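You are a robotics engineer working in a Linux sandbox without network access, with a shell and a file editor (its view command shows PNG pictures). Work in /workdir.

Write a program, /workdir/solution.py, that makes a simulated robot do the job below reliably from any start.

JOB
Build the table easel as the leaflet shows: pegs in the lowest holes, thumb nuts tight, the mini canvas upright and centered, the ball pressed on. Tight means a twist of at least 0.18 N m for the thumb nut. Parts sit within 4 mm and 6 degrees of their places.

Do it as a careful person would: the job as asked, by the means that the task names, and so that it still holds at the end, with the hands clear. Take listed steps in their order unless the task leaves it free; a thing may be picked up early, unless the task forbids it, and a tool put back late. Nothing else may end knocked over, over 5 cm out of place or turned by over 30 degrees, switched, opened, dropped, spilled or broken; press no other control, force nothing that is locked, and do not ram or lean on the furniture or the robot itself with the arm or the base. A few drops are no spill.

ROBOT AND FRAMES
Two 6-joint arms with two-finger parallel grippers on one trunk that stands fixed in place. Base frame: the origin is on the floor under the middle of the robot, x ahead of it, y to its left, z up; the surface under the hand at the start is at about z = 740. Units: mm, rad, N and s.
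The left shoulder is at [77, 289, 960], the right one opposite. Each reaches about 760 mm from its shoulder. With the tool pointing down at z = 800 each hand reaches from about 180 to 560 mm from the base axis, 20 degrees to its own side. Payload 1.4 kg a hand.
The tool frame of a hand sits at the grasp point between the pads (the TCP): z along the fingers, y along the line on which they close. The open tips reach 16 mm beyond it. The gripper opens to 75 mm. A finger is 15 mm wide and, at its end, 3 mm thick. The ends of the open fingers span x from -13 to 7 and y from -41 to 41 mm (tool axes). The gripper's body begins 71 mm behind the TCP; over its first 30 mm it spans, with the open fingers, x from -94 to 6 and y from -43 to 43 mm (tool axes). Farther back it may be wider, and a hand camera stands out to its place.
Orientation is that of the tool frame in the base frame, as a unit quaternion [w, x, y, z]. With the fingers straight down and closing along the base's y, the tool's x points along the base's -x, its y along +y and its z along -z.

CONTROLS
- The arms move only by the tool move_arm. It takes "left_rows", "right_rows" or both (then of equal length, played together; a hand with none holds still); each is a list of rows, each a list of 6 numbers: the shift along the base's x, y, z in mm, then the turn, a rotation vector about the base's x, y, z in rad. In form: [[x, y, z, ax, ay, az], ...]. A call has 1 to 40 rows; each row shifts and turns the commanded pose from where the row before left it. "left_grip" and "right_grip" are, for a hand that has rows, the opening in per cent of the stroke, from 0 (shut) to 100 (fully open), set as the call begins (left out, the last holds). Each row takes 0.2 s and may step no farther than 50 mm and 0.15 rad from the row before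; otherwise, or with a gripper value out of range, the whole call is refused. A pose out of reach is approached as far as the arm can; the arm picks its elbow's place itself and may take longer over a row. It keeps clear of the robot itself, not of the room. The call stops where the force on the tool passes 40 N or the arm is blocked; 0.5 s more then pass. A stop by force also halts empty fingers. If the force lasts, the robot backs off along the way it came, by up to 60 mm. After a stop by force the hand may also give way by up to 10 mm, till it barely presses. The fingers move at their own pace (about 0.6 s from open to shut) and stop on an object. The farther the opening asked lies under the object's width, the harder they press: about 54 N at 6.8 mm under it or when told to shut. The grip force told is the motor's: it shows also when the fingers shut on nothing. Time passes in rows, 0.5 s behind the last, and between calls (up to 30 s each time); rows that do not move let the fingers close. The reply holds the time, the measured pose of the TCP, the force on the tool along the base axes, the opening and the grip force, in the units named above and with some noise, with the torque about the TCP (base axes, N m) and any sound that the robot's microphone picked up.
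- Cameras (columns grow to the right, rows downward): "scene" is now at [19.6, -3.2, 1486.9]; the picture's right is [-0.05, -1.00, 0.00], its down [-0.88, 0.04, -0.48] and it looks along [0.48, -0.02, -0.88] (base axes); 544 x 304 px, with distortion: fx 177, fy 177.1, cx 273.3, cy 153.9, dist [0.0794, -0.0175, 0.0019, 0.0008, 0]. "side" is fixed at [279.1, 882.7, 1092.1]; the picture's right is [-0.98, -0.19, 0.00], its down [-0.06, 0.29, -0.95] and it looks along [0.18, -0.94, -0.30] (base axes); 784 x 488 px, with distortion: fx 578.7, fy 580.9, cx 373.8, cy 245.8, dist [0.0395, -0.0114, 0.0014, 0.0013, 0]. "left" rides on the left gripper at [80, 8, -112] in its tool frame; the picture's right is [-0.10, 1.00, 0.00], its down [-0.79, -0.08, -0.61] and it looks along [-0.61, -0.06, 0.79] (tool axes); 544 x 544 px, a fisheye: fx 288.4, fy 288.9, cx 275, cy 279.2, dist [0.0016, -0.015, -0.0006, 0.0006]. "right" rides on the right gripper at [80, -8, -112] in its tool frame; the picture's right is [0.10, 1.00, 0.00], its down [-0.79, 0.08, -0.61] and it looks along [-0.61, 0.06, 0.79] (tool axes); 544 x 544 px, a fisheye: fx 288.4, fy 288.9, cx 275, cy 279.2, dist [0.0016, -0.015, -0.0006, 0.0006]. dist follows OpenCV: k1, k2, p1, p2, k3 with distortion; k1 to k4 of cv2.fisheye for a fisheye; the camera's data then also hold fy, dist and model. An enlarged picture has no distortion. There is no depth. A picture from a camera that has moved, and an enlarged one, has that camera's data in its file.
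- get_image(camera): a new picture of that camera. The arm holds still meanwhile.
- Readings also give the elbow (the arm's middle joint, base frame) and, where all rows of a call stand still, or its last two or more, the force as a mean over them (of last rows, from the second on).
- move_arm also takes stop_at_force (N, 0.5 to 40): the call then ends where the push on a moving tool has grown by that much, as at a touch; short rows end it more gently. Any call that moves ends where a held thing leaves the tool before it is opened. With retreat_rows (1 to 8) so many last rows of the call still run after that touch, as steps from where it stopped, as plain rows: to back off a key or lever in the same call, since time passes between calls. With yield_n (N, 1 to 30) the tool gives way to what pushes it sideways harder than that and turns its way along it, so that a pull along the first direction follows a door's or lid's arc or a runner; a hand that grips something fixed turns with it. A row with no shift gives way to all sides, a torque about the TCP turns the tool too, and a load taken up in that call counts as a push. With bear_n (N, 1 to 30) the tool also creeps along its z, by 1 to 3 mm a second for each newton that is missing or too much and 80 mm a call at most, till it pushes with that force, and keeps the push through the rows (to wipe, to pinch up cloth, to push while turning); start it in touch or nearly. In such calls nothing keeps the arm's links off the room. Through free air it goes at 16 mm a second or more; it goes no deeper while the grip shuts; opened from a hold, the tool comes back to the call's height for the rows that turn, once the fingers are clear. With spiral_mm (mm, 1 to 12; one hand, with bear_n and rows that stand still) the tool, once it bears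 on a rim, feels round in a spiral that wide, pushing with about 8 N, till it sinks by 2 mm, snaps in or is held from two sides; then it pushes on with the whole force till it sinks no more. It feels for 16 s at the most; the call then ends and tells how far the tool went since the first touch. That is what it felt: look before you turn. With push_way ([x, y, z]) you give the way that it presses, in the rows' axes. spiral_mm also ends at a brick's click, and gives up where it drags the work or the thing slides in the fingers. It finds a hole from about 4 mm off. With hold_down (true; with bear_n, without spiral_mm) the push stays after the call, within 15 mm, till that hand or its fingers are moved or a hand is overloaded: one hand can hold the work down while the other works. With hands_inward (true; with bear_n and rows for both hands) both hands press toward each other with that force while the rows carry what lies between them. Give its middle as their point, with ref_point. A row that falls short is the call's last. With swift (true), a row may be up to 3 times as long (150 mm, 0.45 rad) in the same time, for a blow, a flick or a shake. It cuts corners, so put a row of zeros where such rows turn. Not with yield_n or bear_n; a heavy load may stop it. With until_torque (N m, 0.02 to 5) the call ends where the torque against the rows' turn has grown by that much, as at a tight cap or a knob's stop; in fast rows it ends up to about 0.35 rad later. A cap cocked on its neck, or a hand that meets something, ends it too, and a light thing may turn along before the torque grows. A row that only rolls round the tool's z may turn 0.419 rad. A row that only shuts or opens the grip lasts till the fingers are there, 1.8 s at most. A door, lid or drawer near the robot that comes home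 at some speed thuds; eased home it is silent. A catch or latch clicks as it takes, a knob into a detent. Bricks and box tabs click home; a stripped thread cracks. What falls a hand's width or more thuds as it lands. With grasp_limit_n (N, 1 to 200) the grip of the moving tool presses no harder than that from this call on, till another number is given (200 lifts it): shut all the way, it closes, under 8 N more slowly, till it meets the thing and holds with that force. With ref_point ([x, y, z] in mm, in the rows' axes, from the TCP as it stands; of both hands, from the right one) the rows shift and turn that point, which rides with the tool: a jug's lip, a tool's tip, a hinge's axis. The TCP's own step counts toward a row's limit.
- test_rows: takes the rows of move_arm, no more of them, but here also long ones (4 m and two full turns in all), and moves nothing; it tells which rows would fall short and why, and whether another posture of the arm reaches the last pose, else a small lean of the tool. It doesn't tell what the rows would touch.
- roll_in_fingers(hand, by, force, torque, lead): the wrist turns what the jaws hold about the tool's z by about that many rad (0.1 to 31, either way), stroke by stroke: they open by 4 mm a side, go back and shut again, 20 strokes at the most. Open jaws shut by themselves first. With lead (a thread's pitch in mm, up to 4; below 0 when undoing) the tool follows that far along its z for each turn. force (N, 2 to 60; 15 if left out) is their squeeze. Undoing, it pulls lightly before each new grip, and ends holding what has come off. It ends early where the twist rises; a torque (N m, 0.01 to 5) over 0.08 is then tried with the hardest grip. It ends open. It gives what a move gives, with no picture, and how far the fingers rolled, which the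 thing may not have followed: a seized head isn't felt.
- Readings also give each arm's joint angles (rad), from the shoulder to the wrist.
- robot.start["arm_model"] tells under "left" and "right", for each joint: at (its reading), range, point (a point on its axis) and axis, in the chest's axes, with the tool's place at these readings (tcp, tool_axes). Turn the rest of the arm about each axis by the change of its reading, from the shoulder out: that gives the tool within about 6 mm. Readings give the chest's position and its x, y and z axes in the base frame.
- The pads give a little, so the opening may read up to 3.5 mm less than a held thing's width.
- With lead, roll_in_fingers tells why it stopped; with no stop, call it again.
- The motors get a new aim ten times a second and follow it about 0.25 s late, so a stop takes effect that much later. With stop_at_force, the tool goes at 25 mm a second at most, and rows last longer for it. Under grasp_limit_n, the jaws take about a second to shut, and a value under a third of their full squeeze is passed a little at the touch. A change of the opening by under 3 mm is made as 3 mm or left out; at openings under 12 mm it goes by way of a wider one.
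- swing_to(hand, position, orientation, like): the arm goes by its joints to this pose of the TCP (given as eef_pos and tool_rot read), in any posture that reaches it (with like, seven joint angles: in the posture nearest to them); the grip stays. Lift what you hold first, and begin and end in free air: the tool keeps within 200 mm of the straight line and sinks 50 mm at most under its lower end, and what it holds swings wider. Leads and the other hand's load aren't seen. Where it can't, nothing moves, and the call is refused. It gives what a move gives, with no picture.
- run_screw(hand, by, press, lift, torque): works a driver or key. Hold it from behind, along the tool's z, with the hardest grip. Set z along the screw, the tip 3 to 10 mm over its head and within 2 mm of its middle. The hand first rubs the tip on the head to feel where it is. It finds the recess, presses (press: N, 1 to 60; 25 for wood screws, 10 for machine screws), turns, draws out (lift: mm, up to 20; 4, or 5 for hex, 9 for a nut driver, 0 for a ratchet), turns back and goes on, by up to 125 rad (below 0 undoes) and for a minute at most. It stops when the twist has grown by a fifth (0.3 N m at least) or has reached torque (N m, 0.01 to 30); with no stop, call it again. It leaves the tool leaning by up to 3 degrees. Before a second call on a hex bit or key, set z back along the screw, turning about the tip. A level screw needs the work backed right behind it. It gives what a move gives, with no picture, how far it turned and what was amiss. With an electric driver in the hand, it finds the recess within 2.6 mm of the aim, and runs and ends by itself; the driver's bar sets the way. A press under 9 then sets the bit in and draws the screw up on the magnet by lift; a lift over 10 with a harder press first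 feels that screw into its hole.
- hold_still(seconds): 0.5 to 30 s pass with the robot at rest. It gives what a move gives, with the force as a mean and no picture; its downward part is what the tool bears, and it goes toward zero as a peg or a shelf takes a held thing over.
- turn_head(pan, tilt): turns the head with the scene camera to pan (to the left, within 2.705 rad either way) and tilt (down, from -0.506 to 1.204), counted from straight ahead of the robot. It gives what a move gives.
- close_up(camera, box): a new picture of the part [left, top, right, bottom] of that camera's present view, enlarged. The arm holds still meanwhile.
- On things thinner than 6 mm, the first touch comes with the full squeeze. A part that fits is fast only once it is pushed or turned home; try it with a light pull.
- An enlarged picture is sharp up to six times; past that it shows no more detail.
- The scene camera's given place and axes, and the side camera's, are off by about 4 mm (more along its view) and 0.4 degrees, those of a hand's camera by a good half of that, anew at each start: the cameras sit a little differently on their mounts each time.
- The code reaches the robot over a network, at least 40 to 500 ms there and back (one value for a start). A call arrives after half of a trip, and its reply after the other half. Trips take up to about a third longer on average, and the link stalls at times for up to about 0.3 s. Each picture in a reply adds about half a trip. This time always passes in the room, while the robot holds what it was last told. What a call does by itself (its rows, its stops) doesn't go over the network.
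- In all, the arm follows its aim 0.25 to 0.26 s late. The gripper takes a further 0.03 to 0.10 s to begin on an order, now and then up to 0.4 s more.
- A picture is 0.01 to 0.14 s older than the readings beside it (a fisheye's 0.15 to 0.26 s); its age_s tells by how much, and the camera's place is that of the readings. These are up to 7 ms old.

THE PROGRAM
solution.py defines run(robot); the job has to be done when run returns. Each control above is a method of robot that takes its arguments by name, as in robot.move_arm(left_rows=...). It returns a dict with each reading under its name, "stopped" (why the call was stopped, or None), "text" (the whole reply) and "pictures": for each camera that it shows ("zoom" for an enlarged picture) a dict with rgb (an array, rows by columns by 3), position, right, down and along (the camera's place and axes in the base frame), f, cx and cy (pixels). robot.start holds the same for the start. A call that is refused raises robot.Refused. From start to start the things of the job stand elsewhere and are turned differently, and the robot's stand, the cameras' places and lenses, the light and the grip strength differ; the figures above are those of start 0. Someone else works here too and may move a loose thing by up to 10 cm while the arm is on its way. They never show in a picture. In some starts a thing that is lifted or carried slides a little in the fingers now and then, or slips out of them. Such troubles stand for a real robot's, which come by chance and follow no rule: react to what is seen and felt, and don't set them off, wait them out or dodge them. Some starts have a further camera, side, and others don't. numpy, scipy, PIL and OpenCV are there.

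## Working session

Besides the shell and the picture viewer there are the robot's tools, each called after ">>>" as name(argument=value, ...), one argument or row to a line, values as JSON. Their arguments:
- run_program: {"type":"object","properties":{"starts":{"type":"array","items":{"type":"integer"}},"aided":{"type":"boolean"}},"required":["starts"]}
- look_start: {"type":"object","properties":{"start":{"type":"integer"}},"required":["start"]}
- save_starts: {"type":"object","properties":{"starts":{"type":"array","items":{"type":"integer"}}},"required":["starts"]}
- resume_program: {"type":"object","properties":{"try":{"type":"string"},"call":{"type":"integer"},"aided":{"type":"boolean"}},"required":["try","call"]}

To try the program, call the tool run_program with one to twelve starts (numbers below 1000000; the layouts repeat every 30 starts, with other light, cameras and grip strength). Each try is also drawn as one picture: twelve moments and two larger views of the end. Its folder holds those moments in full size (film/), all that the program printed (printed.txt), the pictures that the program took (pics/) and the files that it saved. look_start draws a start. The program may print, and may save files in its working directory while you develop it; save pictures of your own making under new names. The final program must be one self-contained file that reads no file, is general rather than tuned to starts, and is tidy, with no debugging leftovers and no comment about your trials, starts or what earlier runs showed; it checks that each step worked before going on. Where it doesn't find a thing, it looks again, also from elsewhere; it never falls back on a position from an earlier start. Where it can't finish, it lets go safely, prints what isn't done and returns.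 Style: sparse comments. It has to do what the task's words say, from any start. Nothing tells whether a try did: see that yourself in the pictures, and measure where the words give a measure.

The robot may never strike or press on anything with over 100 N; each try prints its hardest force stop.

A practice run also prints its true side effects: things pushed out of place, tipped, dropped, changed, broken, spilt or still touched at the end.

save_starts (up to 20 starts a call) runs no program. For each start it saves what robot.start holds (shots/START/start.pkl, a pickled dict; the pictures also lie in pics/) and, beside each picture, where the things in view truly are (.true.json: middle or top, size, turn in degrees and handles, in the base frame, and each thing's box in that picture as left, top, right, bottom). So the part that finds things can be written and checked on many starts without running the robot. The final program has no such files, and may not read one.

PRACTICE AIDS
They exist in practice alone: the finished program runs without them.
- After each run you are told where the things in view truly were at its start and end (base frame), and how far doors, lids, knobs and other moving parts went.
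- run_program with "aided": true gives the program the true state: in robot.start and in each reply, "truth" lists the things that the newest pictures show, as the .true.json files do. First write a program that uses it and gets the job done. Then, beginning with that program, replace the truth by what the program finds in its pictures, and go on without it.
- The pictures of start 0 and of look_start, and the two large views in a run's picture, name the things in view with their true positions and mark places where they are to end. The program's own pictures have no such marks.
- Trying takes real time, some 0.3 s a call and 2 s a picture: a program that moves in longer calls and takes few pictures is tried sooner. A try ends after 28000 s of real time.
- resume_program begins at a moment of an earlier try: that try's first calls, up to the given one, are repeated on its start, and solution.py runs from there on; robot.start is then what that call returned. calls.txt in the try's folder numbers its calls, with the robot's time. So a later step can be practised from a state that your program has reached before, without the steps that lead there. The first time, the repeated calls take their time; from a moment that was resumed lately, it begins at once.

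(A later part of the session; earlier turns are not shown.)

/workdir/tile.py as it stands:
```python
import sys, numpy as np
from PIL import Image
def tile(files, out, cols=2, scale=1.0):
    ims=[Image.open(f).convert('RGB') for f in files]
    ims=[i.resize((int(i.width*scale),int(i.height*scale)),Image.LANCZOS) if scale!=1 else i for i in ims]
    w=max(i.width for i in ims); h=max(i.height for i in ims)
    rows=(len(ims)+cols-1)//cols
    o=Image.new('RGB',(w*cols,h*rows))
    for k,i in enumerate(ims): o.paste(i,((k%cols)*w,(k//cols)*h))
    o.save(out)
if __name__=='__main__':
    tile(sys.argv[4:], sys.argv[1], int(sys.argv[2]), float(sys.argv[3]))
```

View /workdir/runs/067_start162/film.png

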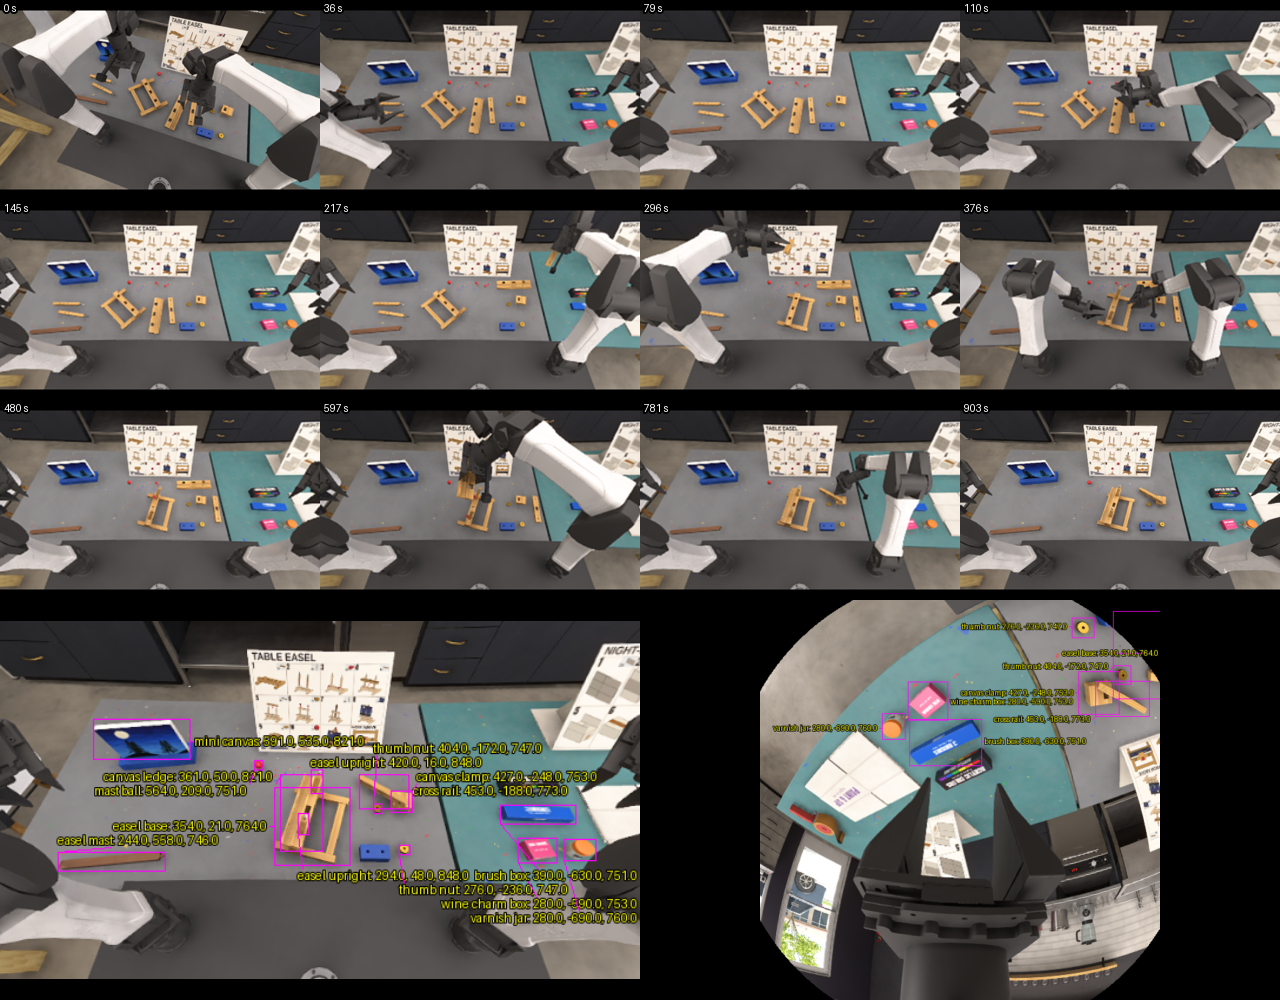

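```bash
cd /workdir; cat src/i_plot.py; cat src/c_cam.py | head -70; sed -n 1,83p src/e_parts.py
```

```text
# ---------------------------------------------------------------- finding things on the table

CELL, CORNER = 1.5, np.array([120.0, -620.0])
GROUND = np.dstack(np.meshgrid(CORNER[0] + CELL * np.arange(560), CORNER[1] + CELL * np.arange(940), TABLE,
                               indexing="ij")).astype(np.float32)
HUES = {WOOD: (8, 28), BRASS: (8, 29), BROWN: (28, 39), RED: (39, 62), BLUE: (-178, -145)}
KIT = dict(base=1, ledge=1, rail=1, clamp=1, upright=2, mast=1, nut=2, ball=1, peg=2, block=1, canvas=1)

# The turns in which each part can rest on the table, the usual one first.
AS_IS, OVER, ON_BACK, ON_FRONT = (turn(EX, a * DEG) for a in (0, 180, -90, 90))
ON_SIDE = turn(EY, 90 * DEG)
RESTS = dict(upright=[ON_BACK, ON_SIDE], peg=[ON_BACK, AS_IS], ledge=[AS_IS, OVER, ON_BACK, ON_FRONT],
             rail=[AS_IS, ON_BACK], nut=[AS_IS, OVER, ON_BACK], mast=[ON_BACK, ON_SIDE],
             canvas=[AS_IS, ON_BACK, ON_FRONT], clamp=[AS_IS, OVER, ON_BACK, ON_FRONT, ON_SIDE, OVER @ ON_SIDE])


def on_table(kind, T):
    shape = SHAPES[kind]
    return moved(T, (*-apply(T, shape.centre)[:2], TABLE - apply(T, shape.verts)[:, 2].min()))


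def resting(kind):
    return [shift(z=TABLE)] if kind == "base" else [on_table(kind, R) for R in RESTS.get(kind, [AS_IS])]


def grown(mask, cells):
    return cv2.dilate(mask.astype(np.uint8), cv2.getStructuringElement(cv2.MORPH_ELLIPSE, (2 * cells + 1,) * 2)) > 0


def closed(mask, cells):
    return ~grown(~grown(mask, cells), cells)


class Plot:
    """Pictures from one camera position, laid flat on the table and sorted by colour."""

    def __init__(self, views):
        self.views, self.eye = views, views[0].node.world()[:3, 3]
        rgb, self.unknown = np.zeros(GROUND.shape, np.float32), np.ones(GROUND.shape[:2], bool)
        for view in views:
            own = apply(inv(view.node.world()), GROUND.reshape(-1, 3)).reshape(GROUND.shape)
            uv = view.pixels(own).astype(np.float32)
            inside = ((uv > 0) & (uv < (view.w - 1, view.h - 1))).all(2) & (own[..., 2] > 0.3 * norm(own, axis=2))
            rgb[inside] = cv2.remap(view.smooth, uv, None, cv2.INTER_LINEAR)[inside]
            self.unknown &= ~inside
        red, green, blue = rgb.transpose(2, 0, 1)
        # Bright wood burns out in red.
        rgb[..., 0] = np.where(red > 235, np.maximum(red, 1.65 * green - 0.65 * blue), red)
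        middle = ~self.unknown & (np.abs(GROUND[..., 0] - 470) < 160) & (np.abs(GROUND[..., 1] - 100) < 500)
        dull = rgb[middle & (np.ptp(rgb, axis=2) < 0.25 * rgb.max(2)) & (rgb.max(2) > 50)]
        table = np.median(dull, 0) if len(dull) else 120
        rgb = cv2.GaussianBlur(rgb, (3, 3), 0.6) / table
        a, b = ((rgb[..., 0] - rgb[..., k]) / (rgb.sum(2) + 0.2) for k in (2, 1))
        vivid, hue, light = np.hypot(a, b), np.arctan2(b, a) / DEG, rgb.mean(2)
        self.tinted = {t: (vivid > 0.11) & (hue > low) & (hue < high) for t, (low, high) in HUES.items()}
        self.tinted[WHITE] = (vivid < 0.11) & (light > min(1.33, 236 / np.mean(table)))
        self.tinted[BLACK] = light < 0.33
        self.grey = (vivid < 0.045) & (light > 0.78) & (light < 1.25)

    def cells(self, points):
        """Where points show on the plot, as column and row."""
        scale = (self.eye[2] - TABLE) / np.maximum(self.eye[2] - points[..., 2:], 20)
        return ((self.eye[:2] + (points[..., :2] - self.eye[:2]) * scale - CORNER) / CELL)[..., ::-1]

    def outline(self, hulls, T, size=GROUND.shape[:2], origin=0, step=1):
        mask = np.zeros(size, np.uint8)
        for hull in hulls:
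            corners = ((self.cells(apply(T, hull)) - origin) / step * 8).round().astype(np.int32)
            cv2.fillConvexPoly(mask, cv2.convexHull(corners), 1, shift=3)
        return mask > 0

    def cover(self, body, margin=2):
        self.unknown |= grown(self.outline(body.shape.hulls, body.world()), margin)

    def table_limits(self):
        """The x of the table's near edge, and the y of its right and left edges."""
        def run_end(share, start, way):
            bare = np.r_[share[start::way], 0] > 0.12
            return start + way * bare.argmin()

        near = run_end(self.grey[:, 180:720].mean(1), 230, -1)
        across = self.grey[near + 6:near + 260].mean(0)
        return CORNER[0] + CELL * near, *(CORNER[1] + CELL * run_end(across, 420, way) for way in (-1, 1))

    def leaflet(self):
        """A wedge behind the lower edge of the large white sheet."""
        white = closed(self.tinted[WHITE] & ~self.unknown, 2)
        _, labels, stats, _ = cv2.connectedComponentsWithStats(white.astype(np.uint8))
        if len(stats) < 2 or stats[1:, 4].max() < 2500:
            return None
        hull = cv2.convexHull(np.argwhere(labels == 1 + stats[1:, 4].argmax()).astype(np.int32))
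        corners = CORNER + CELL * cv2.approxPolyDP(hull, 6, True)[:, 0]
        a, b = max(zip(corners, np.roll(corners, 1, 0)), key=lambda e: abs(e[0] - e[1])[1] - 0.8 * (e[0] + e[1])[0])
        along = unit(np.r_[b - a, 0])
        back = np.cross(along, EZ) * np.sign(along[1])
        ends = [np.r_[p, TABLE] + along * k for p, k in ((a, -12), (b, 12))]
        return Node(np.eye(4), shape=Shape(WHITE).solid([p + back * d + EZ * z for p in ends
                                                         for d, z in ((-3, 0), (135, 275), (230, 0))]).done())

    def matches(self, hulls, rest, patch):
        """Poses in which the hulls' outline agrees with the patch, with scores of up to 1, the best first."""
        patch = closed(patch & ~self.unknown, 2)
        points = np.vstack(hulls)
        centre = (points.min(0) + points.max(0)) / 2
        radius, height = norm(points - centre, axis=1).max(), apply(rest, centre)[2]
        rest = moved(rest, -apply(rest, centre) * (1, 1, 0))
        step, found = 2 if radius > 60 else 1, []
        layers = [np.where(self.unknown, 0, np.where(patch, 1, np.where(self.tinted[BLACK], 0.3, -1))), patch]
        layers = [cv2.blur(m.astype(np.float32), (step, step))[::step, ::step] for m in layers]
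        area = self.outline(hulls, shift(450) @ rest).sum()
        _, _, stats, middles = cv2.connectedComponentsWithStats(patch.astype(np.uint8))
        blobs = np.flatnonzero(stats[1:, 4] > 0.3 * area) + 1
        for i in sorted(blobs, key=lambda i: abs(math.log(stats[i, 4] / area)))[:5]:
            xy = self.eye[:2] + (CORNER + CELL * middles[i, ::-1] - self.eye[:2]) * (self.eye[2] - height) / (
                self.eye[2] - TABLE)
            for yaw in np.linspace(0, 2 * math.pi, int(np.clip(radius / 4, 6, 30)) * 4, endpoint=False):
                found.append(self._slide(hulls, shift(*xy) @ turn(EZ, yaw) @ rest, height, layers, stats[i], step))
            if max(score for score, _ in found) > 0.8:
                break
        return sorted(found, key=lambda f: -f[0])

    def _slide(self, hulls, T, height, layers, stats, step):
        """Slides one outline over one blob."""
        spread = self.cells(apply(T, np.vstack(hulls))) / step
        origin = np.floor(spread.min(0)) - 4
        size = np.minimum(np.ceil(spread.max(0)) + 5 - origin, 500).astype(int)
        body = self.outline(hulls, T, size[::-1], origin * step, step)
        ring = grown(body, 4 // step + 1) & ~grown(body, 1)
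        spare = np.maximum(size - stats[2:4] // step, 0) + 3
        low, span = stats[:2] // step - spare, stats[2:4] // step + 2 * spare
        window = np.float32([[1, 0, -low[0]], [0, 1, -low[1]]])
        inside, around = (cv2.matchTemplate(cv2.warpAffine(layer, window, tuple(span)), np.float32(m), cv2.TM_CCORR)
                          / max(1, m.sum()) for layer, m in zip(layers, (body, ring)))
        _, score, _, at = cv2.minMaxLoc(inside - 0.8 * around)
        d = (low + at - origin)[::-1] * step * CELL * (self.eye[2] - height) / (self.eye[2] - TABLE)
        return score, moved(T, (*d, 0))

    def find(self, kind, others, least):
        """The best likeness of a part among the patches that nothing explains yet, checked against the edges."""
        shape, tried = SHAPES[kind], []
        hulls = [h for h, tint in zip(shape.hulls, shape.tints) if tint == shape.tint]
        patch = self.tinted[shape.tint] | (self.tinted[BLUE] | self.tinted[BLACK]) * (kind == "canvas")
        for i, rest in enumerate(resting(kind)):
            found, poses = self.matches(hulls, rest, patch), []
            for score, T in found:
                likely = score > max(0.35, found[0][0] - 0.15)
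                if likely and len(poses) < 4 and not any(alike(kind, T, P) for P in poses):
                    poses.append(T)
                    thing = new_thing(kind, T, 3, 350 / shape.radius)
                    Fit(self.views, [thing], others, 9, 1)
                    fit = Fit(self.views, [thing], others, 4, 2)
                    log("   try", kind, i, round(score, 2), T[:2, 3], round(yaw_of(T) / DEG), round(fit.likeness(thing), 2))
                    if fit.quality(thing) > 0.5:
                        tried.append((fit.likeness(thing) + score / 2 + 0.06 * (i == 0), thing))
        merit, thing = max(tried, key=lambda t: t[0], default=(0, None))
        log("   merit", kind, merit)
        return new_thing(kind, thing.world(), 4, 0.7) if merit > least else None

    def share(self, body, mask):
        """How much of the body's outline is in the mask."""
        return mask[self.outline(body.shape.hulls, body.world())].mean()


def alike(kind, A, B):
    """Whether two poses of a part differ by little, or only by a turn that leaves it the same."""
    if norm(apply(A, SHAPES[kind].centre) - apply(B, SHAPES[kind].centre)) > 12:
        return False
    same = (A[:3, :3] * B[:3, :3]).sum(0)
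    same[0] = abs(same[0]) if kind in ("rail", "block", "upright", "mast") else same[0]
    return same[2] > 0.85 and (kind in ("peg", "nut", "ball") or same[0] > 0.85)


# ---------------------------------------------------------------- cameras

class View:
    """One picture with its camera model; T is the camera's pose (right, down, along)."""

    def __init__(self, pic):
        self.rgb = np.asarray(pic["rgb"], np.uint8)
        self.smooth = self.rgb.astype(np.float32)
        self.h, self.w = self.rgb.shape[:2]
        u, _, vt = np.linalg.svd(np.column_stack([pic["right"], pic["down"], pic["along"]]))
        self.T = pose(pic["position"], u @ vt)
        self.f = np.array([pic["f"], pic.get("fy", pic["f"])], float)
        self.c = np.array([pic["cx"], pic["cy"]], float)
        self.dist = np.asarray(pic["dist"], float) if "dist" in pic else None
        self.fisheye = pic.get("model") == "fisheye"

    def _bend(self, t):
        k, t2 = self.dist, t * t
        return t * (1 + t2 * (k[0] + t2 * (k[1] + t2 * (k[2] + t2 * k[3]))))

    def _warp(self, n):
        k = self.dist
        x, y = n[..., 0], n[..., 1]
        r2 = np.minimum(x * x + y * y, 5.0)
        g = 1 + r2 * (k[0] + r2 * (k[1] + r2 * k[4]))
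        return np.stack([x * g + 2 * k[2] * x * y + k[3] * (r2 + 2 * x * x),
                         y * g + k[2] * (r2 + 2 * y * y) + 2 * k[3] * x * y], -1)

    def pixels(self, P):
        """Pixels of points given in the camera's own axes."""
        P = np.asarray(P, float)
        if self.fisheye:
            r = np.maximum(np.hypot(P[..., 0], P[..., 1]), 1e-9)
            n = P[..., :2] * (self._bend(np.minimum(np.arctan2(r, P[..., 2]), 1.8)) / r)[..., None]
        else:
            n = P[..., :2] / np.maximum(P[..., 2:], 1e-3)
            if self.dist is not None:
                n = self._warp(n)
        return n * self.f + self.c

    def project(self, P):
        return self.pixels(apply(inv(self.T), P))

    def rays(self, uv):
        """Unit rays in the camera's own axes."""
        n = (np.asarray(uv, float) - self.c) / self.f
        if self.fisheye:
            r = np.maximum(np.hypot(n[..., 0], n[..., 1]), 1e-9)
            t = r.copy()
            for _ in range(8):
                t += r - self._bend(t)
            return np.concatenate([n * (np.sin(t) / r)[..., None], np.cos(t)[..., None]], -1)
        m = n.copy()
        if self.dist is not None:
            for _ in range(15):
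                m += n - self._warp(m)
        d = np.concatenate([m, np.ones_like(m[..., :1])], -1)
        return d / norm(d, axis=-1, keepdims=True)

    def box_around(self, P, least=50):
        """A square part of the picture that holds points (camera axes), if it is worth enlarging."""
        uv = np.clip(self.pixels(P), 0, (self.w, self.h))
        half = min(max(least, (uv.max(0) - uv.min(0)).max() / 2), min(self.w, self.h) / 2)
        middle = np.clip((uv.max(0) + uv.min(0)) / 2, half, (self.w - half, self.h - half))
        rays = self.rays(middle + half * np.array([(-1, -1), (-1, 1), (1, -1), (1, 1)]))
        if np.ptp(rays[:, :2] / rays[:, 2:], axis=0).max() < 2.2:
            return [int(v) for v in np.r_[middle - half, middle + half]]
        return None


# ---------------------------------------------------------------- the kit and the gripper

TABLE = 740.0
BEAM = shift(0, -22.67, 45) @ turn(EX, -10 * DEG)
SOCKET_X, SOCKET_DEPTH = 65.0, 24.0
LEDGE_HOLES, CLAMP_HOLE = 13.7, 13.0
BALL_RINGS = (-50.3, -25, 0, 30, 60, 88)


def eased_box(xs, ys, zs, c=0.8):
    corners = np.array([(x, y, z) for x in xs for y in ys for z in zs], float)
    return [p - np.sign(p - corners.mean(0)) * c * (1 - e) for p in corners for e in np.eye(3)]


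def kit_shapes():
    base = Shape(WOOD).box((-105, 105), (-17, 17), (-30, 0), T=BEAM).slot(11.25, 6.25, BEAM)
    base.solid(eased_box((-83.3, 83.3), (57.7, 79.4), (5.5, 18.5)), smooth=0.5)
    ledge = Shape(WOOD).box((-110, 110), (-0.8, 28), (0, 20)).box((-110, 110), (-28, -0.8), (0, 12))
    ledge.box((-110, 110), (-28, -22), (12, 19.6)).slot(11.9, 6.85, shift(0, LEDGE_HOLES, 20))
    rail = Shape(WOOD).box((-85, 85), (-14.5, 14.5), (0, 16)).slot(11.85, 6.7, shift(0, 0, 16))
    clamp = Shape(WOOD).box((-25, 25), (-29, 29), (7, 27)).slot(11.7, 6.6, shift(0, CLAMP_HOLE, 27))
    clamp.slot(11.7, 6.6, shift(0, CLAMP_HOLE, 7) @ turn(EX, math.pi))
    upright = Shape(WOOD).bar([(6.5, 6.5, 0), (8, 8, 3.1), (8, 8, 145), (6.8, 6.8, 148.4)], smooth=0.8)
    upright.lathe([(2.8, 148.4), (2.8, 176)], n=12, tint=STEEL)
    holder = Shape(BLUE).box((-110, 110), (-10, 10), (0, 6), seen=False)
    for k in (-1, 1):
        base.solid(eased_box((k * 83.3, k * 105), (-87.4, 87.4), (3.8, 20.6)), smooth=0.5)
        base.slot(8.25, 8.25, BEAM @ shift(k * SOCKET_X))
        ledge.slot(8.8, 8.8, shift(k * SOCKET_X, LEDGE_HOLES, 20))
        rail.slot(3.7, 3.7, shift(k * SOCKET_X, 0, 16))
        clamp.box((-25, 25), (k * 23.2, k * 29), (0, 7))
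        holder.box((-110, 110), (k * 10, k * 35), (0, 30))
        for z in (42, 62, 82):
            upright.bore(3, shift(0, k * 8, z) @ turn(EX, -k * math.pi / 2))
    mast = Shape(BROWN).bar([(8.1, 3.5, 0), (11, 6, 7), (11, 6, 245.8), (9.4, 4.4, 247.5)], smooth=0.8)
    mast.lathe([(3.9, 247.5), (3.9, 256)], n=16)
    peg = Shape(RED).lathe([(7, 0), (7, 13.2)]).lathe([(2.75, 13.2), (2.75, 35), (1.7, 38)], n=16)
    nut = Shape(BRASS).lathe([(12.7, 4.2), (12.7, 13.3), (12, 14)], n=24, smooth=0.8)
    nut.lathe([(7.7, 0), (7.7, 4.2)]).bore(3.2, shift(0, 0, 14))
    ball = Shape(RED).lathe([(13 * math.cos(a), 10 + 13 * math.sin(a)) for a in np.radians(BALL_RINGS)], n=24)
    ball.bore(4, turn(EX, math.pi))
    canvas = Shape(WHITE).box((-100, 100), (-8.9, 8.9), (0, 150)).box((-68.5, 68.5), (9, 9.05), (31.5, 118.5))
    for k, tint in ((-1, BLUE), (1, WOOD)):
        canvas.box((-100, 100), (k * 8.9, k * 9), (0, 150), tint=tint, seen=False)
        canvas.seam((-100, -6, 75 + k * 75), (100, -6, 75 + k * 75), k * EZ)
        canvas.seam((k * 100, -6, 0), (k * 100, -6, 150), k * EX)
        for z in (33, 117):
            canvas.seam((k * 100, -6, z), (k * 100, 8.9, z), k * EX)
    block = Shape(BLUE).box((-40, 40), (-20, 20), (0, 30))
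    shapes = dict(base=base, upright=upright, peg=peg, ledge=ledge, rail=rail, nut=nut, mast=mast, canvas=canvas,
                  clamp=clamp, ball=ball, holder=holder, block=block)
    return {name: s.done() for name, s in shapes.items()}


def finger_shape(gap, sides=(-1, 1), end=3):
    sections = [(15.95, -6, 0.3, 3.3), (-8.9, -25.4, 0.4, 7.55), (-41.5, -57.6, 3.4, 21.3), (-57, -98, 3.4, 24)]
    s = Shape(BLACK)
    for k in sides:
        for i in range(end):
            s.solid([(x, k * (gap / 2 + y), z) for z, rear, inner, outer in sections[i:i + 2]
                     for x in (rear, 5.7) for y in (inner, outer)], smooth=-1, seen=i < 2)
    return s.done()


def hand_cloud():
    """Balls that cover the gripper: centres, their shift per mm of opening, and radii."""
    body = Shape(BLACK).box((-90, 2), (-40, 40), (-83, -62)).box((-87, -77), (-7, 7), (-105, -83))
    body.lathe([(25, -185), (25, -83)], T=shift(-44)).box((-20, 80), (-5, 5), (-123, -121))
    body.box((79, 95), (-14, 14), (-126, -108))
    pieces = [(body.done().cloud(14), 0, 7)]
    for k in (-1, 1):
        whole = finger_shape(0, [k]).cloud(12)
        pieces += [(finger_shape(0, [k], 1).cloud(6), k, 0), (whole[whole[:, 2] < -12], k, 1.5)]
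    return (np.vstack([p for p, _, _ in pieces]), np.concatenate([np.full(len(p), k / 2) for p, k, _ in pieces]),
            np.concatenate([np.full(len(p), float(r)) for p, _, r in pieces]))


SHAPES = kit_shapes()
CLOUDS = {name: s.cloud(max(7.0, s.radius / 9)) for name, s in SHAPES.items()}
HAND_BODY = Shape(BLACK).box((-98, 7), (-45, 45), (-90, -57)).lathe([(31, -230), (31, -90)], n=8, T=shift(-44)).done()
HAND_POINTS, HAND_SLIDE, HAND_RADII = hand_cloud()
```

```bash
cd /workdir; grep -n "close_up\|get_image" runs/067_start162/calls.txt | awk '{print $1}' | cut -d: -f2 | awk '$1>345 && $1<400' | tr '\n' ' '; ls runs/067_start162/w*.jpg | tail -13 | head -4; python tile.py tmp/a.png 4 0.7 $(ls runs/067_start162/w*.jpg | tail -11 | head -8)
```

```text
346 347 348 350 356 357 358 359 361 366 367 368 369 371 375 376 377 378 380 384 385 386 387 390 394 395 396 397 399 runs/067_start162/w035.jpg
runs/067_start162/w036.jpg
runs/067_start162/w037.jpg
runs/067_start162/w038.jpg
```

View /workdir/tmp/a.png

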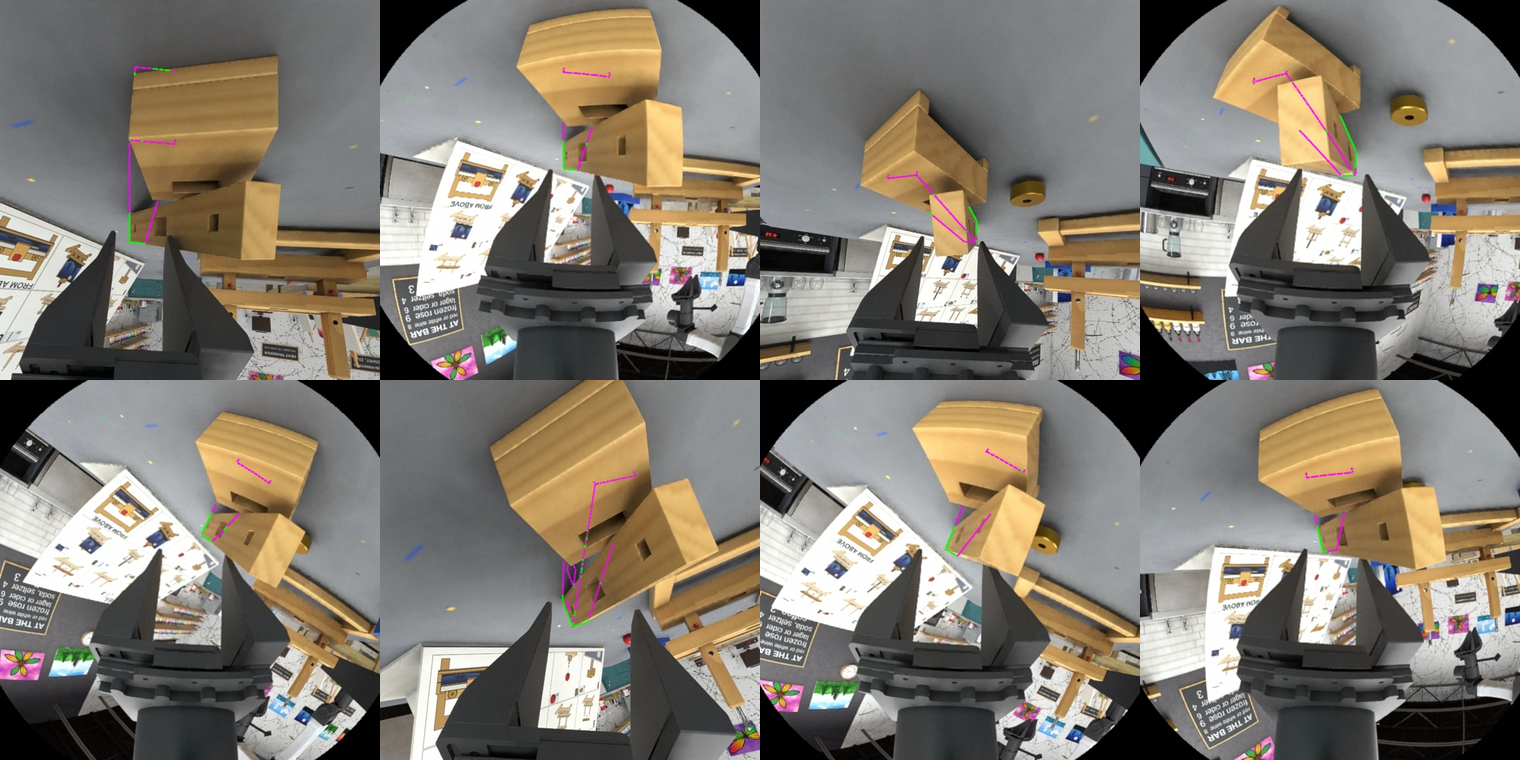

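```bash
cd /workdir; cat src/a_geom.py | sed -n 1,103p; grep -n "def \|^class " src/d_shape.py src/h_plan.py; cat drop.sh; cat x16.py | head -40
```

```text
import copy
import math
from functools import partial

import cv2
import numpy as np
from scipy import ndimage
from scipy.spatial import ConvexHull, cKDTree
from scipy.spatial.transform import Rotation

EX, EY, EZ = np.eye(3)
DEG = math.pi / 180
MM_DEG = np.array([1, 1, 1, DEG, DEG, DEG])
norm = np.linalg.norm


# ---------------------------------------------------------------- poses

def unit(v):
    v = np.asarray(v, float)
    return v / norm(v)


def rot(v):
    return cv2.Rodrigues(np.asarray(v, float).reshape(3, 1))[0]


def rotvec(R):
    return Rotation.from_matrix(R).as_rotvec()


def pose(p=(0, 0, 0), R=None):
    T = np.eye(4)
    T[:3, 3] = p
    if R is not None:
        T[:3, :3] = R
    return T


def shift(x=0.0, y=0.0, z=0.0):
    return pose((x, y, z))


def turn(axis, angle):
    return pose(R=rot(np.asarray(axis) * angle))


def inv(T):
    return pose(-T[:3, :3].T @ T[:3, 3], T[:3, :3].T)


def apply(T, pts):
    origin = T[:3, 3] if T.ndim == 2 else T[..., None, :3, 3]
    return np.asarray(pts, float) @ np.swapaxes(T[..., :3, :3], -1, -2) + origin


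def moved(T, d):
    T = np.array(T, float)
    T[..., :3, 3] += d
    return T


def frame(p, z, y):
    z = unit(z)
    x = unit(np.cross(y, z))
    return pose(p, np.column_stack([x, np.cross(z, x), z]))


def gap_between(A, B):
    """Shift and turn (base axes) that take pose A to pose B."""
    turned = B[..., :3, :3] @ np.swapaxes(A[..., :3, :3], -1, -2)
    return np.concatenate([B[..., :3, 3] - A[..., :3, 3], rotvec(turned)], -1)


def stepped(T, d):
    return pose(T[:3, 3] + d[:3], rot(d[3:]) @ T[:3, :3])


def line(A, B, n):
    d = gap_between(A, B)
    return np.array([stepped(A, d * i / n) for i in range(n + 1)])


def yaw_of(T):
    return math.atan2(T[1, 0], T[0, 0])


def wrap(a):
    return (a + math.pi) % (2 * math.pi) - math.pi


def batches(n, size):
    return np.array_split(np.arange(n), n // size + 1)


def distinct(rows):
    """The indices of the first of each set of equal rows, and for each row the number of its set."""
    _, first, which = np.unique(rows.reshape(len(rows), -1).round(2) + 0.0, True, True, axis=0)
    return first, which.ravel()


def from_reading(p, q):
    return pose(p, Rotation.from_quat([q[1], q[2], q[3], q[0]]).as_matrix())
src/d_shape.py:10:class Shape:
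src/d_shape.py:13:    def __init__(self, tint):
src/d_shape.py:19:    def solid(self, pts, tint=None, T=np.eye(4), seen=True, smooth=0.7):
src/d_shape.py:37:    def box(self, xs, ys, zs, **kw):
src/d_shape.py:40:    def bar(self, levels, **kw):
src/d_shape.py:44:    def lathe(self, levels, n=20, **kw):
src/d_shape.py:49:    def rim(self, pts, T, kind=RIM):
src/d_shape.py:61:    def slot(self, a, b, T, kind=RIM):
src/d_shape.py:64:    def seam(self, a, b, normal):
src/d_shape.py:69:    def bore(self, r, T):
src/d_shape.py:72:    def done(self):
src/d_shape.py:81:    def cast(self, origin, rays):
src/d_shape.py:96:    def distance(self, pts):
src/d_shape.py:101:    def cloud(self, step):
src/h_plan.py:13:def limb_balls(arm, P, A):
src/h_plan.py:19:def ball_gaps(a, ra, b, rb):
src/h_plan.py:23:def cloud_gaps(points, radii, T, bodies):
src/h_plan.py:42:def table_gaps(points, radii, T):
src/h_plan.py:46:def hand_gaps(T, gap, bodies, tip_grace=0.0):
src/h_plan.py:52:def part_gaps(kind, T, bodies, table=True):
src/h_plan.py:58:class Space:
src/h_plan.py:61:    def __init__(self, arm, other, bodies, gap, load=None, other_q=None):
src/h_plan.py:70:    def limbs(self, q):
src/h_plan.py:93:    def gaps(self, q):
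src/h_plan.py:100:    def route(self, goal, margin=25.0, effort=400):
src/h_plan.py:105:        def free(a, b):
#!/bin/bash
# drop.sh dir n seed height times
sed "s/DIR/$1/; s/NN/$2/g; s/SEED/$3/g; s/HEIGHT/$4/; s/TIMES/$5/" x15.py > tmp/x15.py; ./build.sh x10.py tmp/x15.py
def run(robot):
    b, more = load(robot, '052_start78/state_12.pkl')
    seat = SEATS[11]
    def report(tag, arm):
        b.find_seated(arm, seat)
        lean = b.beam()[:3, :3].T @ (apply(b.guide(seat), seat.lead) - apply(b.beam(), seat.lead))
        b.robot.get_image(camera='scene')
        T = b.robot.known
        log('RES', tag, lean, b.base().world()[:2, 3], *[judge(b, k) for k in (5, 8, 9, 10, 11)], [T[n][0]['centre'] for n in ('easel base', 'mast ball')], [T[n][0]['tilt'] for n in ('easel base', 'easel upright', 'easel mast')])
        return lean
    arm = b.straddle(seat, 1)[0]
    lean = report('start', arm)
    for F in (6, 10, -9, 14, 14):
        arm.slide(b.knob_frame(seat) @ b.stroke_plan(seat, 1)[1], 6, trust=0.4)
        arm.set_gap(0, grasp_limit_n=6); arm.set_gap(0)
        T, R = arm.T, b.beam()[:3, :3]
        home = moved(T, -R @ (lean * (1, 1, 0)))
        arm.slide(moved(home, -F * R[:, 1]), 2, trust=0)
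        b.robot.get_image(camera='scene'); K = b.robot.known
        log('  out', F, R.T @ (arm.T[:3, 3] - home[:3, 3]), arm.force, arm.gap, *[judge(b, k) for k in (5, 8, 11)], K['easel base'][0]['centre'], K['easel base'][0]['tilt'], K['mast ball'][0]['centre'])
        if F > 0:
            arm.slide(home, 2, trust=0)
            log('  back', R.T @ (arm.T[:3, 3] - home[:3, 3]), arm.force)
        arm.set_gap(KNOB_GAP)
        lean = report(F, arm)
```

```bash
cd /workdir; cat x15.py; sed -n 70,116p src/d_shape.py; sed -n 1,139p src/h_plan.py
```

```text
def old(robot, path):
    b, more = load(robot, path)
    b.__dict__.setdefault('steady', set()); b.__dict__.setdefault('dropped', set())
    for t in b.things: t.__dict__.setdefault('fallen', False)
    return b
def run(robot):
    b = old(robot, 'DIR/state_NN.pkl'); n = NN
    rng = np.random.default_rng(SEED); kind = SEATS[n].kind
    for t in b.loose(kind)[1:]: t.kind0 = 1
    def once():
        arm = b.fetch(SEATS[n])
        up = arm.held.world()[2, :3]
        log('GOT', kind, up, truth(b, kind))
        spots, cost = b.spots(arm.held)
        cost = cost + norm(spots[:, :2, 3] - (430, 0), axis=1) / 100
        for i in np.argsort(cost)[:30]:
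            Ts = np.array([moved(pose(spots[i][:3, 3], Rotation.random(random_state=rng).as_matrix()), EZ * (HEIGHT + 20)) for _ in range(600)])
            q, room = arm.joints(Ts); k = np.flatnonzero(room > 0.1)
            if not len(k): continue
            k = k[b.space(arm, 60).gaps(q[k]) > 12]
            if not len(k): continue
            k = k[np.argmin((Ts[k] @ arm.held.local())[:, 2, 2] + rng.uniform(0, 0.5, len(k)))]
            b.go(arm, q[k]); break
        log('DROPPING', arm.held.world()[2, :3], arm.held.world()[:3, 3])
        arm.set_gap(60); arm.set_gap(0); b.robot.hold_still(seconds=3)
        log('DROPPED', truth(b, kind))
        b.free_hands(); b.survey()
    for _ in range(TIMES):
        try: b.persist(once, 4)
        except Exception: log('FAILED', traceback.format_exc()); return
    steps = b.steps()
    Builder.steps = lambda self: steps[:n + 3]
    job(b, n)
        return self.rim([(r * math.cos(t), r * math.sin(t)) for t in np.arange(16) * math.pi / 8], T)

    def done(self):
        self.edges = np.array(self.edges, int).reshape(-1, 2)
        self.sides = np.array(self.sides, float).reshape(-1, 2, 3)
        self.kinds, self.tints = np.array(self.kinds, int), np.array(self.tints, int)
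        self.low, self.high = self.verts.min(0), self.verts.max(0)
        self.centre = (self.low + self.high) / 2
        self.radius = norm(self.verts - self.centre, axis=1).max()
        return self

    def cast(self, origin, rays):
        """Distance, normal and tint where rays (own axes) first meet the shape."""
        n, d = self.planes[:, :3], self.planes[:, 3]
        den = rays @ n.T
        den[np.abs(den) < 1e-9] = 1e-9
        t = -(n @ origin + d) / den
        entry = np.where(den < 0, t, -np.inf)
        near = np.maximum.reduceat(entry, self.first, axis=1)
        far = np.minimum.reduceat(np.where(den > 0, t, np.inf), self.first, axis=1)
        near = np.where((near < far) & (near > 0), near, np.inf)
        which = near.argmin(1)
        dist = near[np.arange(len(rays)), which]
        face = np.abs(entry - np.where(np.isfinite(dist), dist, 0)[:, None]).argmin(1)
        return dist, n[face], self.tints[which]

    def distance(self, pts):
        """A lower bound of the points' distance from the shape, negative inside."""
        d = pts @ self.planes[:, :3].T + self.planes[:, 3]
        return np.maximum.reduceat(d, self.first, axis=1).min(1)

    def cloud(self, step):
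        """Points about `step` apart on the surface, corners first."""
        pts = [self.verts]
        for hull in self.hulls:
            for a, b, c in hull[ConvexHull(hull).simplices]:
                n = int(max(norm(a - b), norm(b - c), norm(c - a)) / step * 2) + 1
                u, v = (w[:, None] / n for w in np.triu_indices(n + 1))
                pts.append(a * u + b * (v - u) + c * (1 - v))
        pts = np.vstack(pts)
        pts = pts[self.distance(pts) > -0.1]
        tree, keep = cKDTree(pts), np.ones(len(pts), bool)
        for i in range(len(pts)):
            if keep[i]:
                keep[tree.query_ball_point(pts[i], 0.7 * step)] = False
                keep[i] = True
        return pts[keep]


# ---------------------------------------------------------------- room to move

FAR = 45.0
PLATFORM = Node(np.eye(4), shape=Shape(BLACK).box((-100, 170), (-440, 440), (790, 860))
                .box((-80, 40), (-50, 50), (860, 1600)).done())
LIMB_RADII = np.r_[np.full(6, 55.0), np.linspace(52, 42, 7), 38, 38]
BULK_POINTS = np.array([(-44, 0, -130), (-44, 0, -70), (-10, 0, -15), (88, 0, -117), (35, 0, -122)], float)
BULK_RADII = np.array([45.0, 72, 52, 26, 22])


def limb_balls(arm, P, A):
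    upper, fore = np.linspace(0, 1, 7)[:6, None], np.linspace(0, 1, 7)[:, None]
    return np.concatenate([P[:, 1:2] * (1 - upper) + P[:, 2:3] * upper, P[:, 2:3] * (1 - fore) + P[:, 3:4] * fore,
                           P[:, 4:5], P[:, 4:5] + 60 * SIDE[arm.hand] * A[:, 4:5]], 1)


def ball_gaps(a, ra, b, rb):
    return (norm(a[:, :, None] - b[:, None], axis=-1) - ra[:, None] - rb).min((1, 2))


def cloud_gaps(points, radii, T, bodies):
    """The least distance between the bodies and a cloud of balls carried along the poses T."""
    best, middle = np.full(len(T), FAR), (points.min(0) + points.max(0)) / 2
    size, centres = (norm(points - middle, axis=1) + radii).max(), apply(T, [middle])[:, 0]
    for body in bodies:
        back, shape = inv(body.world()), body.shape
        c = apply(back, centres)
        near = np.flatnonzero(norm(np.maximum(0, np.maximum(shape.low - c, c - shape.high)), axis=1) < size + FAR)
        for k in batches(len(near), 100000 // len(points)):
            own = apply(back @ T[near[k]], points)
            boxed = np.maximum(shape.low - own, own - shape.high)
            boxed = np.maximum(np.maximum(boxed[..., 0], boxed[..., 1]), boxed[..., 2]) - radii
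            i, j = np.nonzero(boxed < FAR)
            if i.size:
                exact = np.maximum(shape.distance(own[i, j]) - radii[j], boxed[i, j])
                np.minimum.at(best, near[k[i]], exact)
    return best


def table_gaps(points, radii, T):
    return (T[:, 2, :3] @ points.T - radii).min(1) + T[:, 2, 3] - TABLE


def hand_gaps(T, gap, bodies, tip_grace=0.0):
    points = HAND_POINTS + np.outer(HAND_SLIDE * gap, EY)
    best = cloud_gaps(points, HAND_RADII, T, bodies)
    return np.minimum(best, table_gaps(points, HAND_RADII - tip_grace * (points[:, 2] > -12), T))


def part_gaps(kind, T, bodies, table=True):
    points = CLOUDS[kind]
    best = cloud_gaps(points, np.zeros(len(points)), T, bodies)
    return np.minimum(best, table_gaps(points, 0, T)) if table else best


class Space:
    """What one arm has to keep clear of, as it is now or with the given opening and load."""

    def __init__(self, arm, other, bodies, gap, load=None, other_q=None):
        self.arm, self.gap, self.load = arm, gap, load
        self.bodies = [b for b in bodies if b is not arm.held] + [PLATFORM]
        self.other = None
        if other is not None:
            P, A, T = other.links(other.q[None] if other_q is None else other_q)
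            self.other = np.concatenate([limb_balls(other, P, A), apply(T, BULK_POINTS)], 1).reshape(1, -1, 3)
            self.other_radii = np.tile(np.r_[LIMB_RADII, BULK_RADII], len(T)) + 15

    def limbs(self, q):
        P, A, T = self.arm.links(q)
        balls, bulk = limb_balls(self.arm, P, A), apply(T, BULK_POINTS)
        best = np.minimum((balls[..., 2] - LIMB_RADII).min(1) - TABLE,
                          ball_gaps(bulk, BULK_RADII, balls[:, :10], LIMB_RADII[:10]))
        # Close to the arm's first axis, the wrist can't be steered by poses.
        best = np.minimum(best, ((P[:, 4] - P[:, 0]) * (P[:, 1] - P[:, 0])).sum(1) / 20 - 70)
        for body in self.bodies:
            own = apply(inv(body.world()), balls[:, 3:])
            boxed = norm(np.maximum(0, np.maximum(body.shape.low - own, own - body.shape.high)), axis=-1)
            if (boxed - LIMB_RADII[3:]).min() < FAR:
                exact = np.maximum(body.shape.distance(own.reshape(-1, 3)).reshape(boxed.shape), boxed)
                best = np.minimum(best, (exact - LIMB_RADII[3:]).min(1))
        if self.other is not None:
            best = np.minimum(best, ball_gaps(np.concatenate([balls, bulk], 1), np.r_[LIMB_RADII, BULK_RADII],
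                                              self.other, self.other_radii))
        if self.load is not None:
            points = apply(T @ self.load[1], CLOUDS[self.load[0]][::6])
            best = np.minimum(best, ball_gaps(points, np.zeros(points.shape[1]), balls[:, :13], LIMB_RADII[:13]))
            if self.other is not None:
                best = np.minimum(best, ball_gaps(points, np.zeros(points.shape[1]), self.other, self.other_radii))
        return best

    def gaps(self, q):
        T = self.arm.links(q)[2]
        best = np.minimum(self.limbs(q), hand_gaps(T, self.gap, self.bodies))
        if self.load is not None:
            best = np.minimum(best, part_gaps(self.load[0], T @ self.load[1], self.bodies))
        return best

    def route(self, goal, margin=25.0, effort=400):
        """Corners of a joint path to the goal; the margin shrinks only near its two ends."""
        ends = np.array([self.arm.q, goal])
        spare = self.gaps(ends) - 1.5

        def free(a, b):
            q = a + (b - a) * np.linspace(0, 1, int(np.abs(b - a).max() / 0.03) + 2)[1:, None]
            need = np.minimum(margin, (spare + 70 * norm(q[:, None] - ends, axis=-1)).min(1))
            return all((self.gaps(q[k::4]) >= need[k::4]).all() for k in (2, 0, 1, 3) if k < len(q))

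        if free(*ends):
            return [goal]
        rng = np.random.default_rng(0)
        low, high = Q_LOW + self.arm.offset + 0.08, Q_HIGH + self.arm.offset - 0.08
        low[2] = 0.55
        trees = [[(ends[0], None)], [(ends[1], None)]]
        for i in range(effort):
            side = i % 2
            aim = ends[0] + rng.uniform() * (goal - ends[0]) + rng.normal(size=6) * rng.uniform(0.15, 0.9)
            aim[1] -= 0.25 * rng.uniform()
            aim = np.clip(aim, low, high)
            twig = min(trees[side], key=lambda t: norm(t[0] - aim))
            aim = twig[0] + (aim - twig[0]) * min(1.0, rng.uniform(0.3, 1.5) / norm(aim - twig[0]))
            if not free(twig[0], aim):
                continue
            trees[side].append((aim, twig))
            meet = min(trees[1 - side], key=lambda t: norm(t[0] - aim))
            if free(aim, meet[0]):
                halves = [[], []]
                for half, twig in ((halves[side], trees[side][-1]), (halves[1 - side], meet)):
                    while twig is not None:
                        half.append(twig[0])
                        twig = twig[1]
                corners, path = halves[0][::-1] + halves[1], [0]
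                while path[-1] < len(corners) - 1:
                    at = path[-1]
                    path.append(next(j for j in range(len(corners) - 1, at, -1)
                                     if j == at + 1 or free(corners[at], corners[j])))
                return [corners[j] for j in path[1:]]
        return None
```

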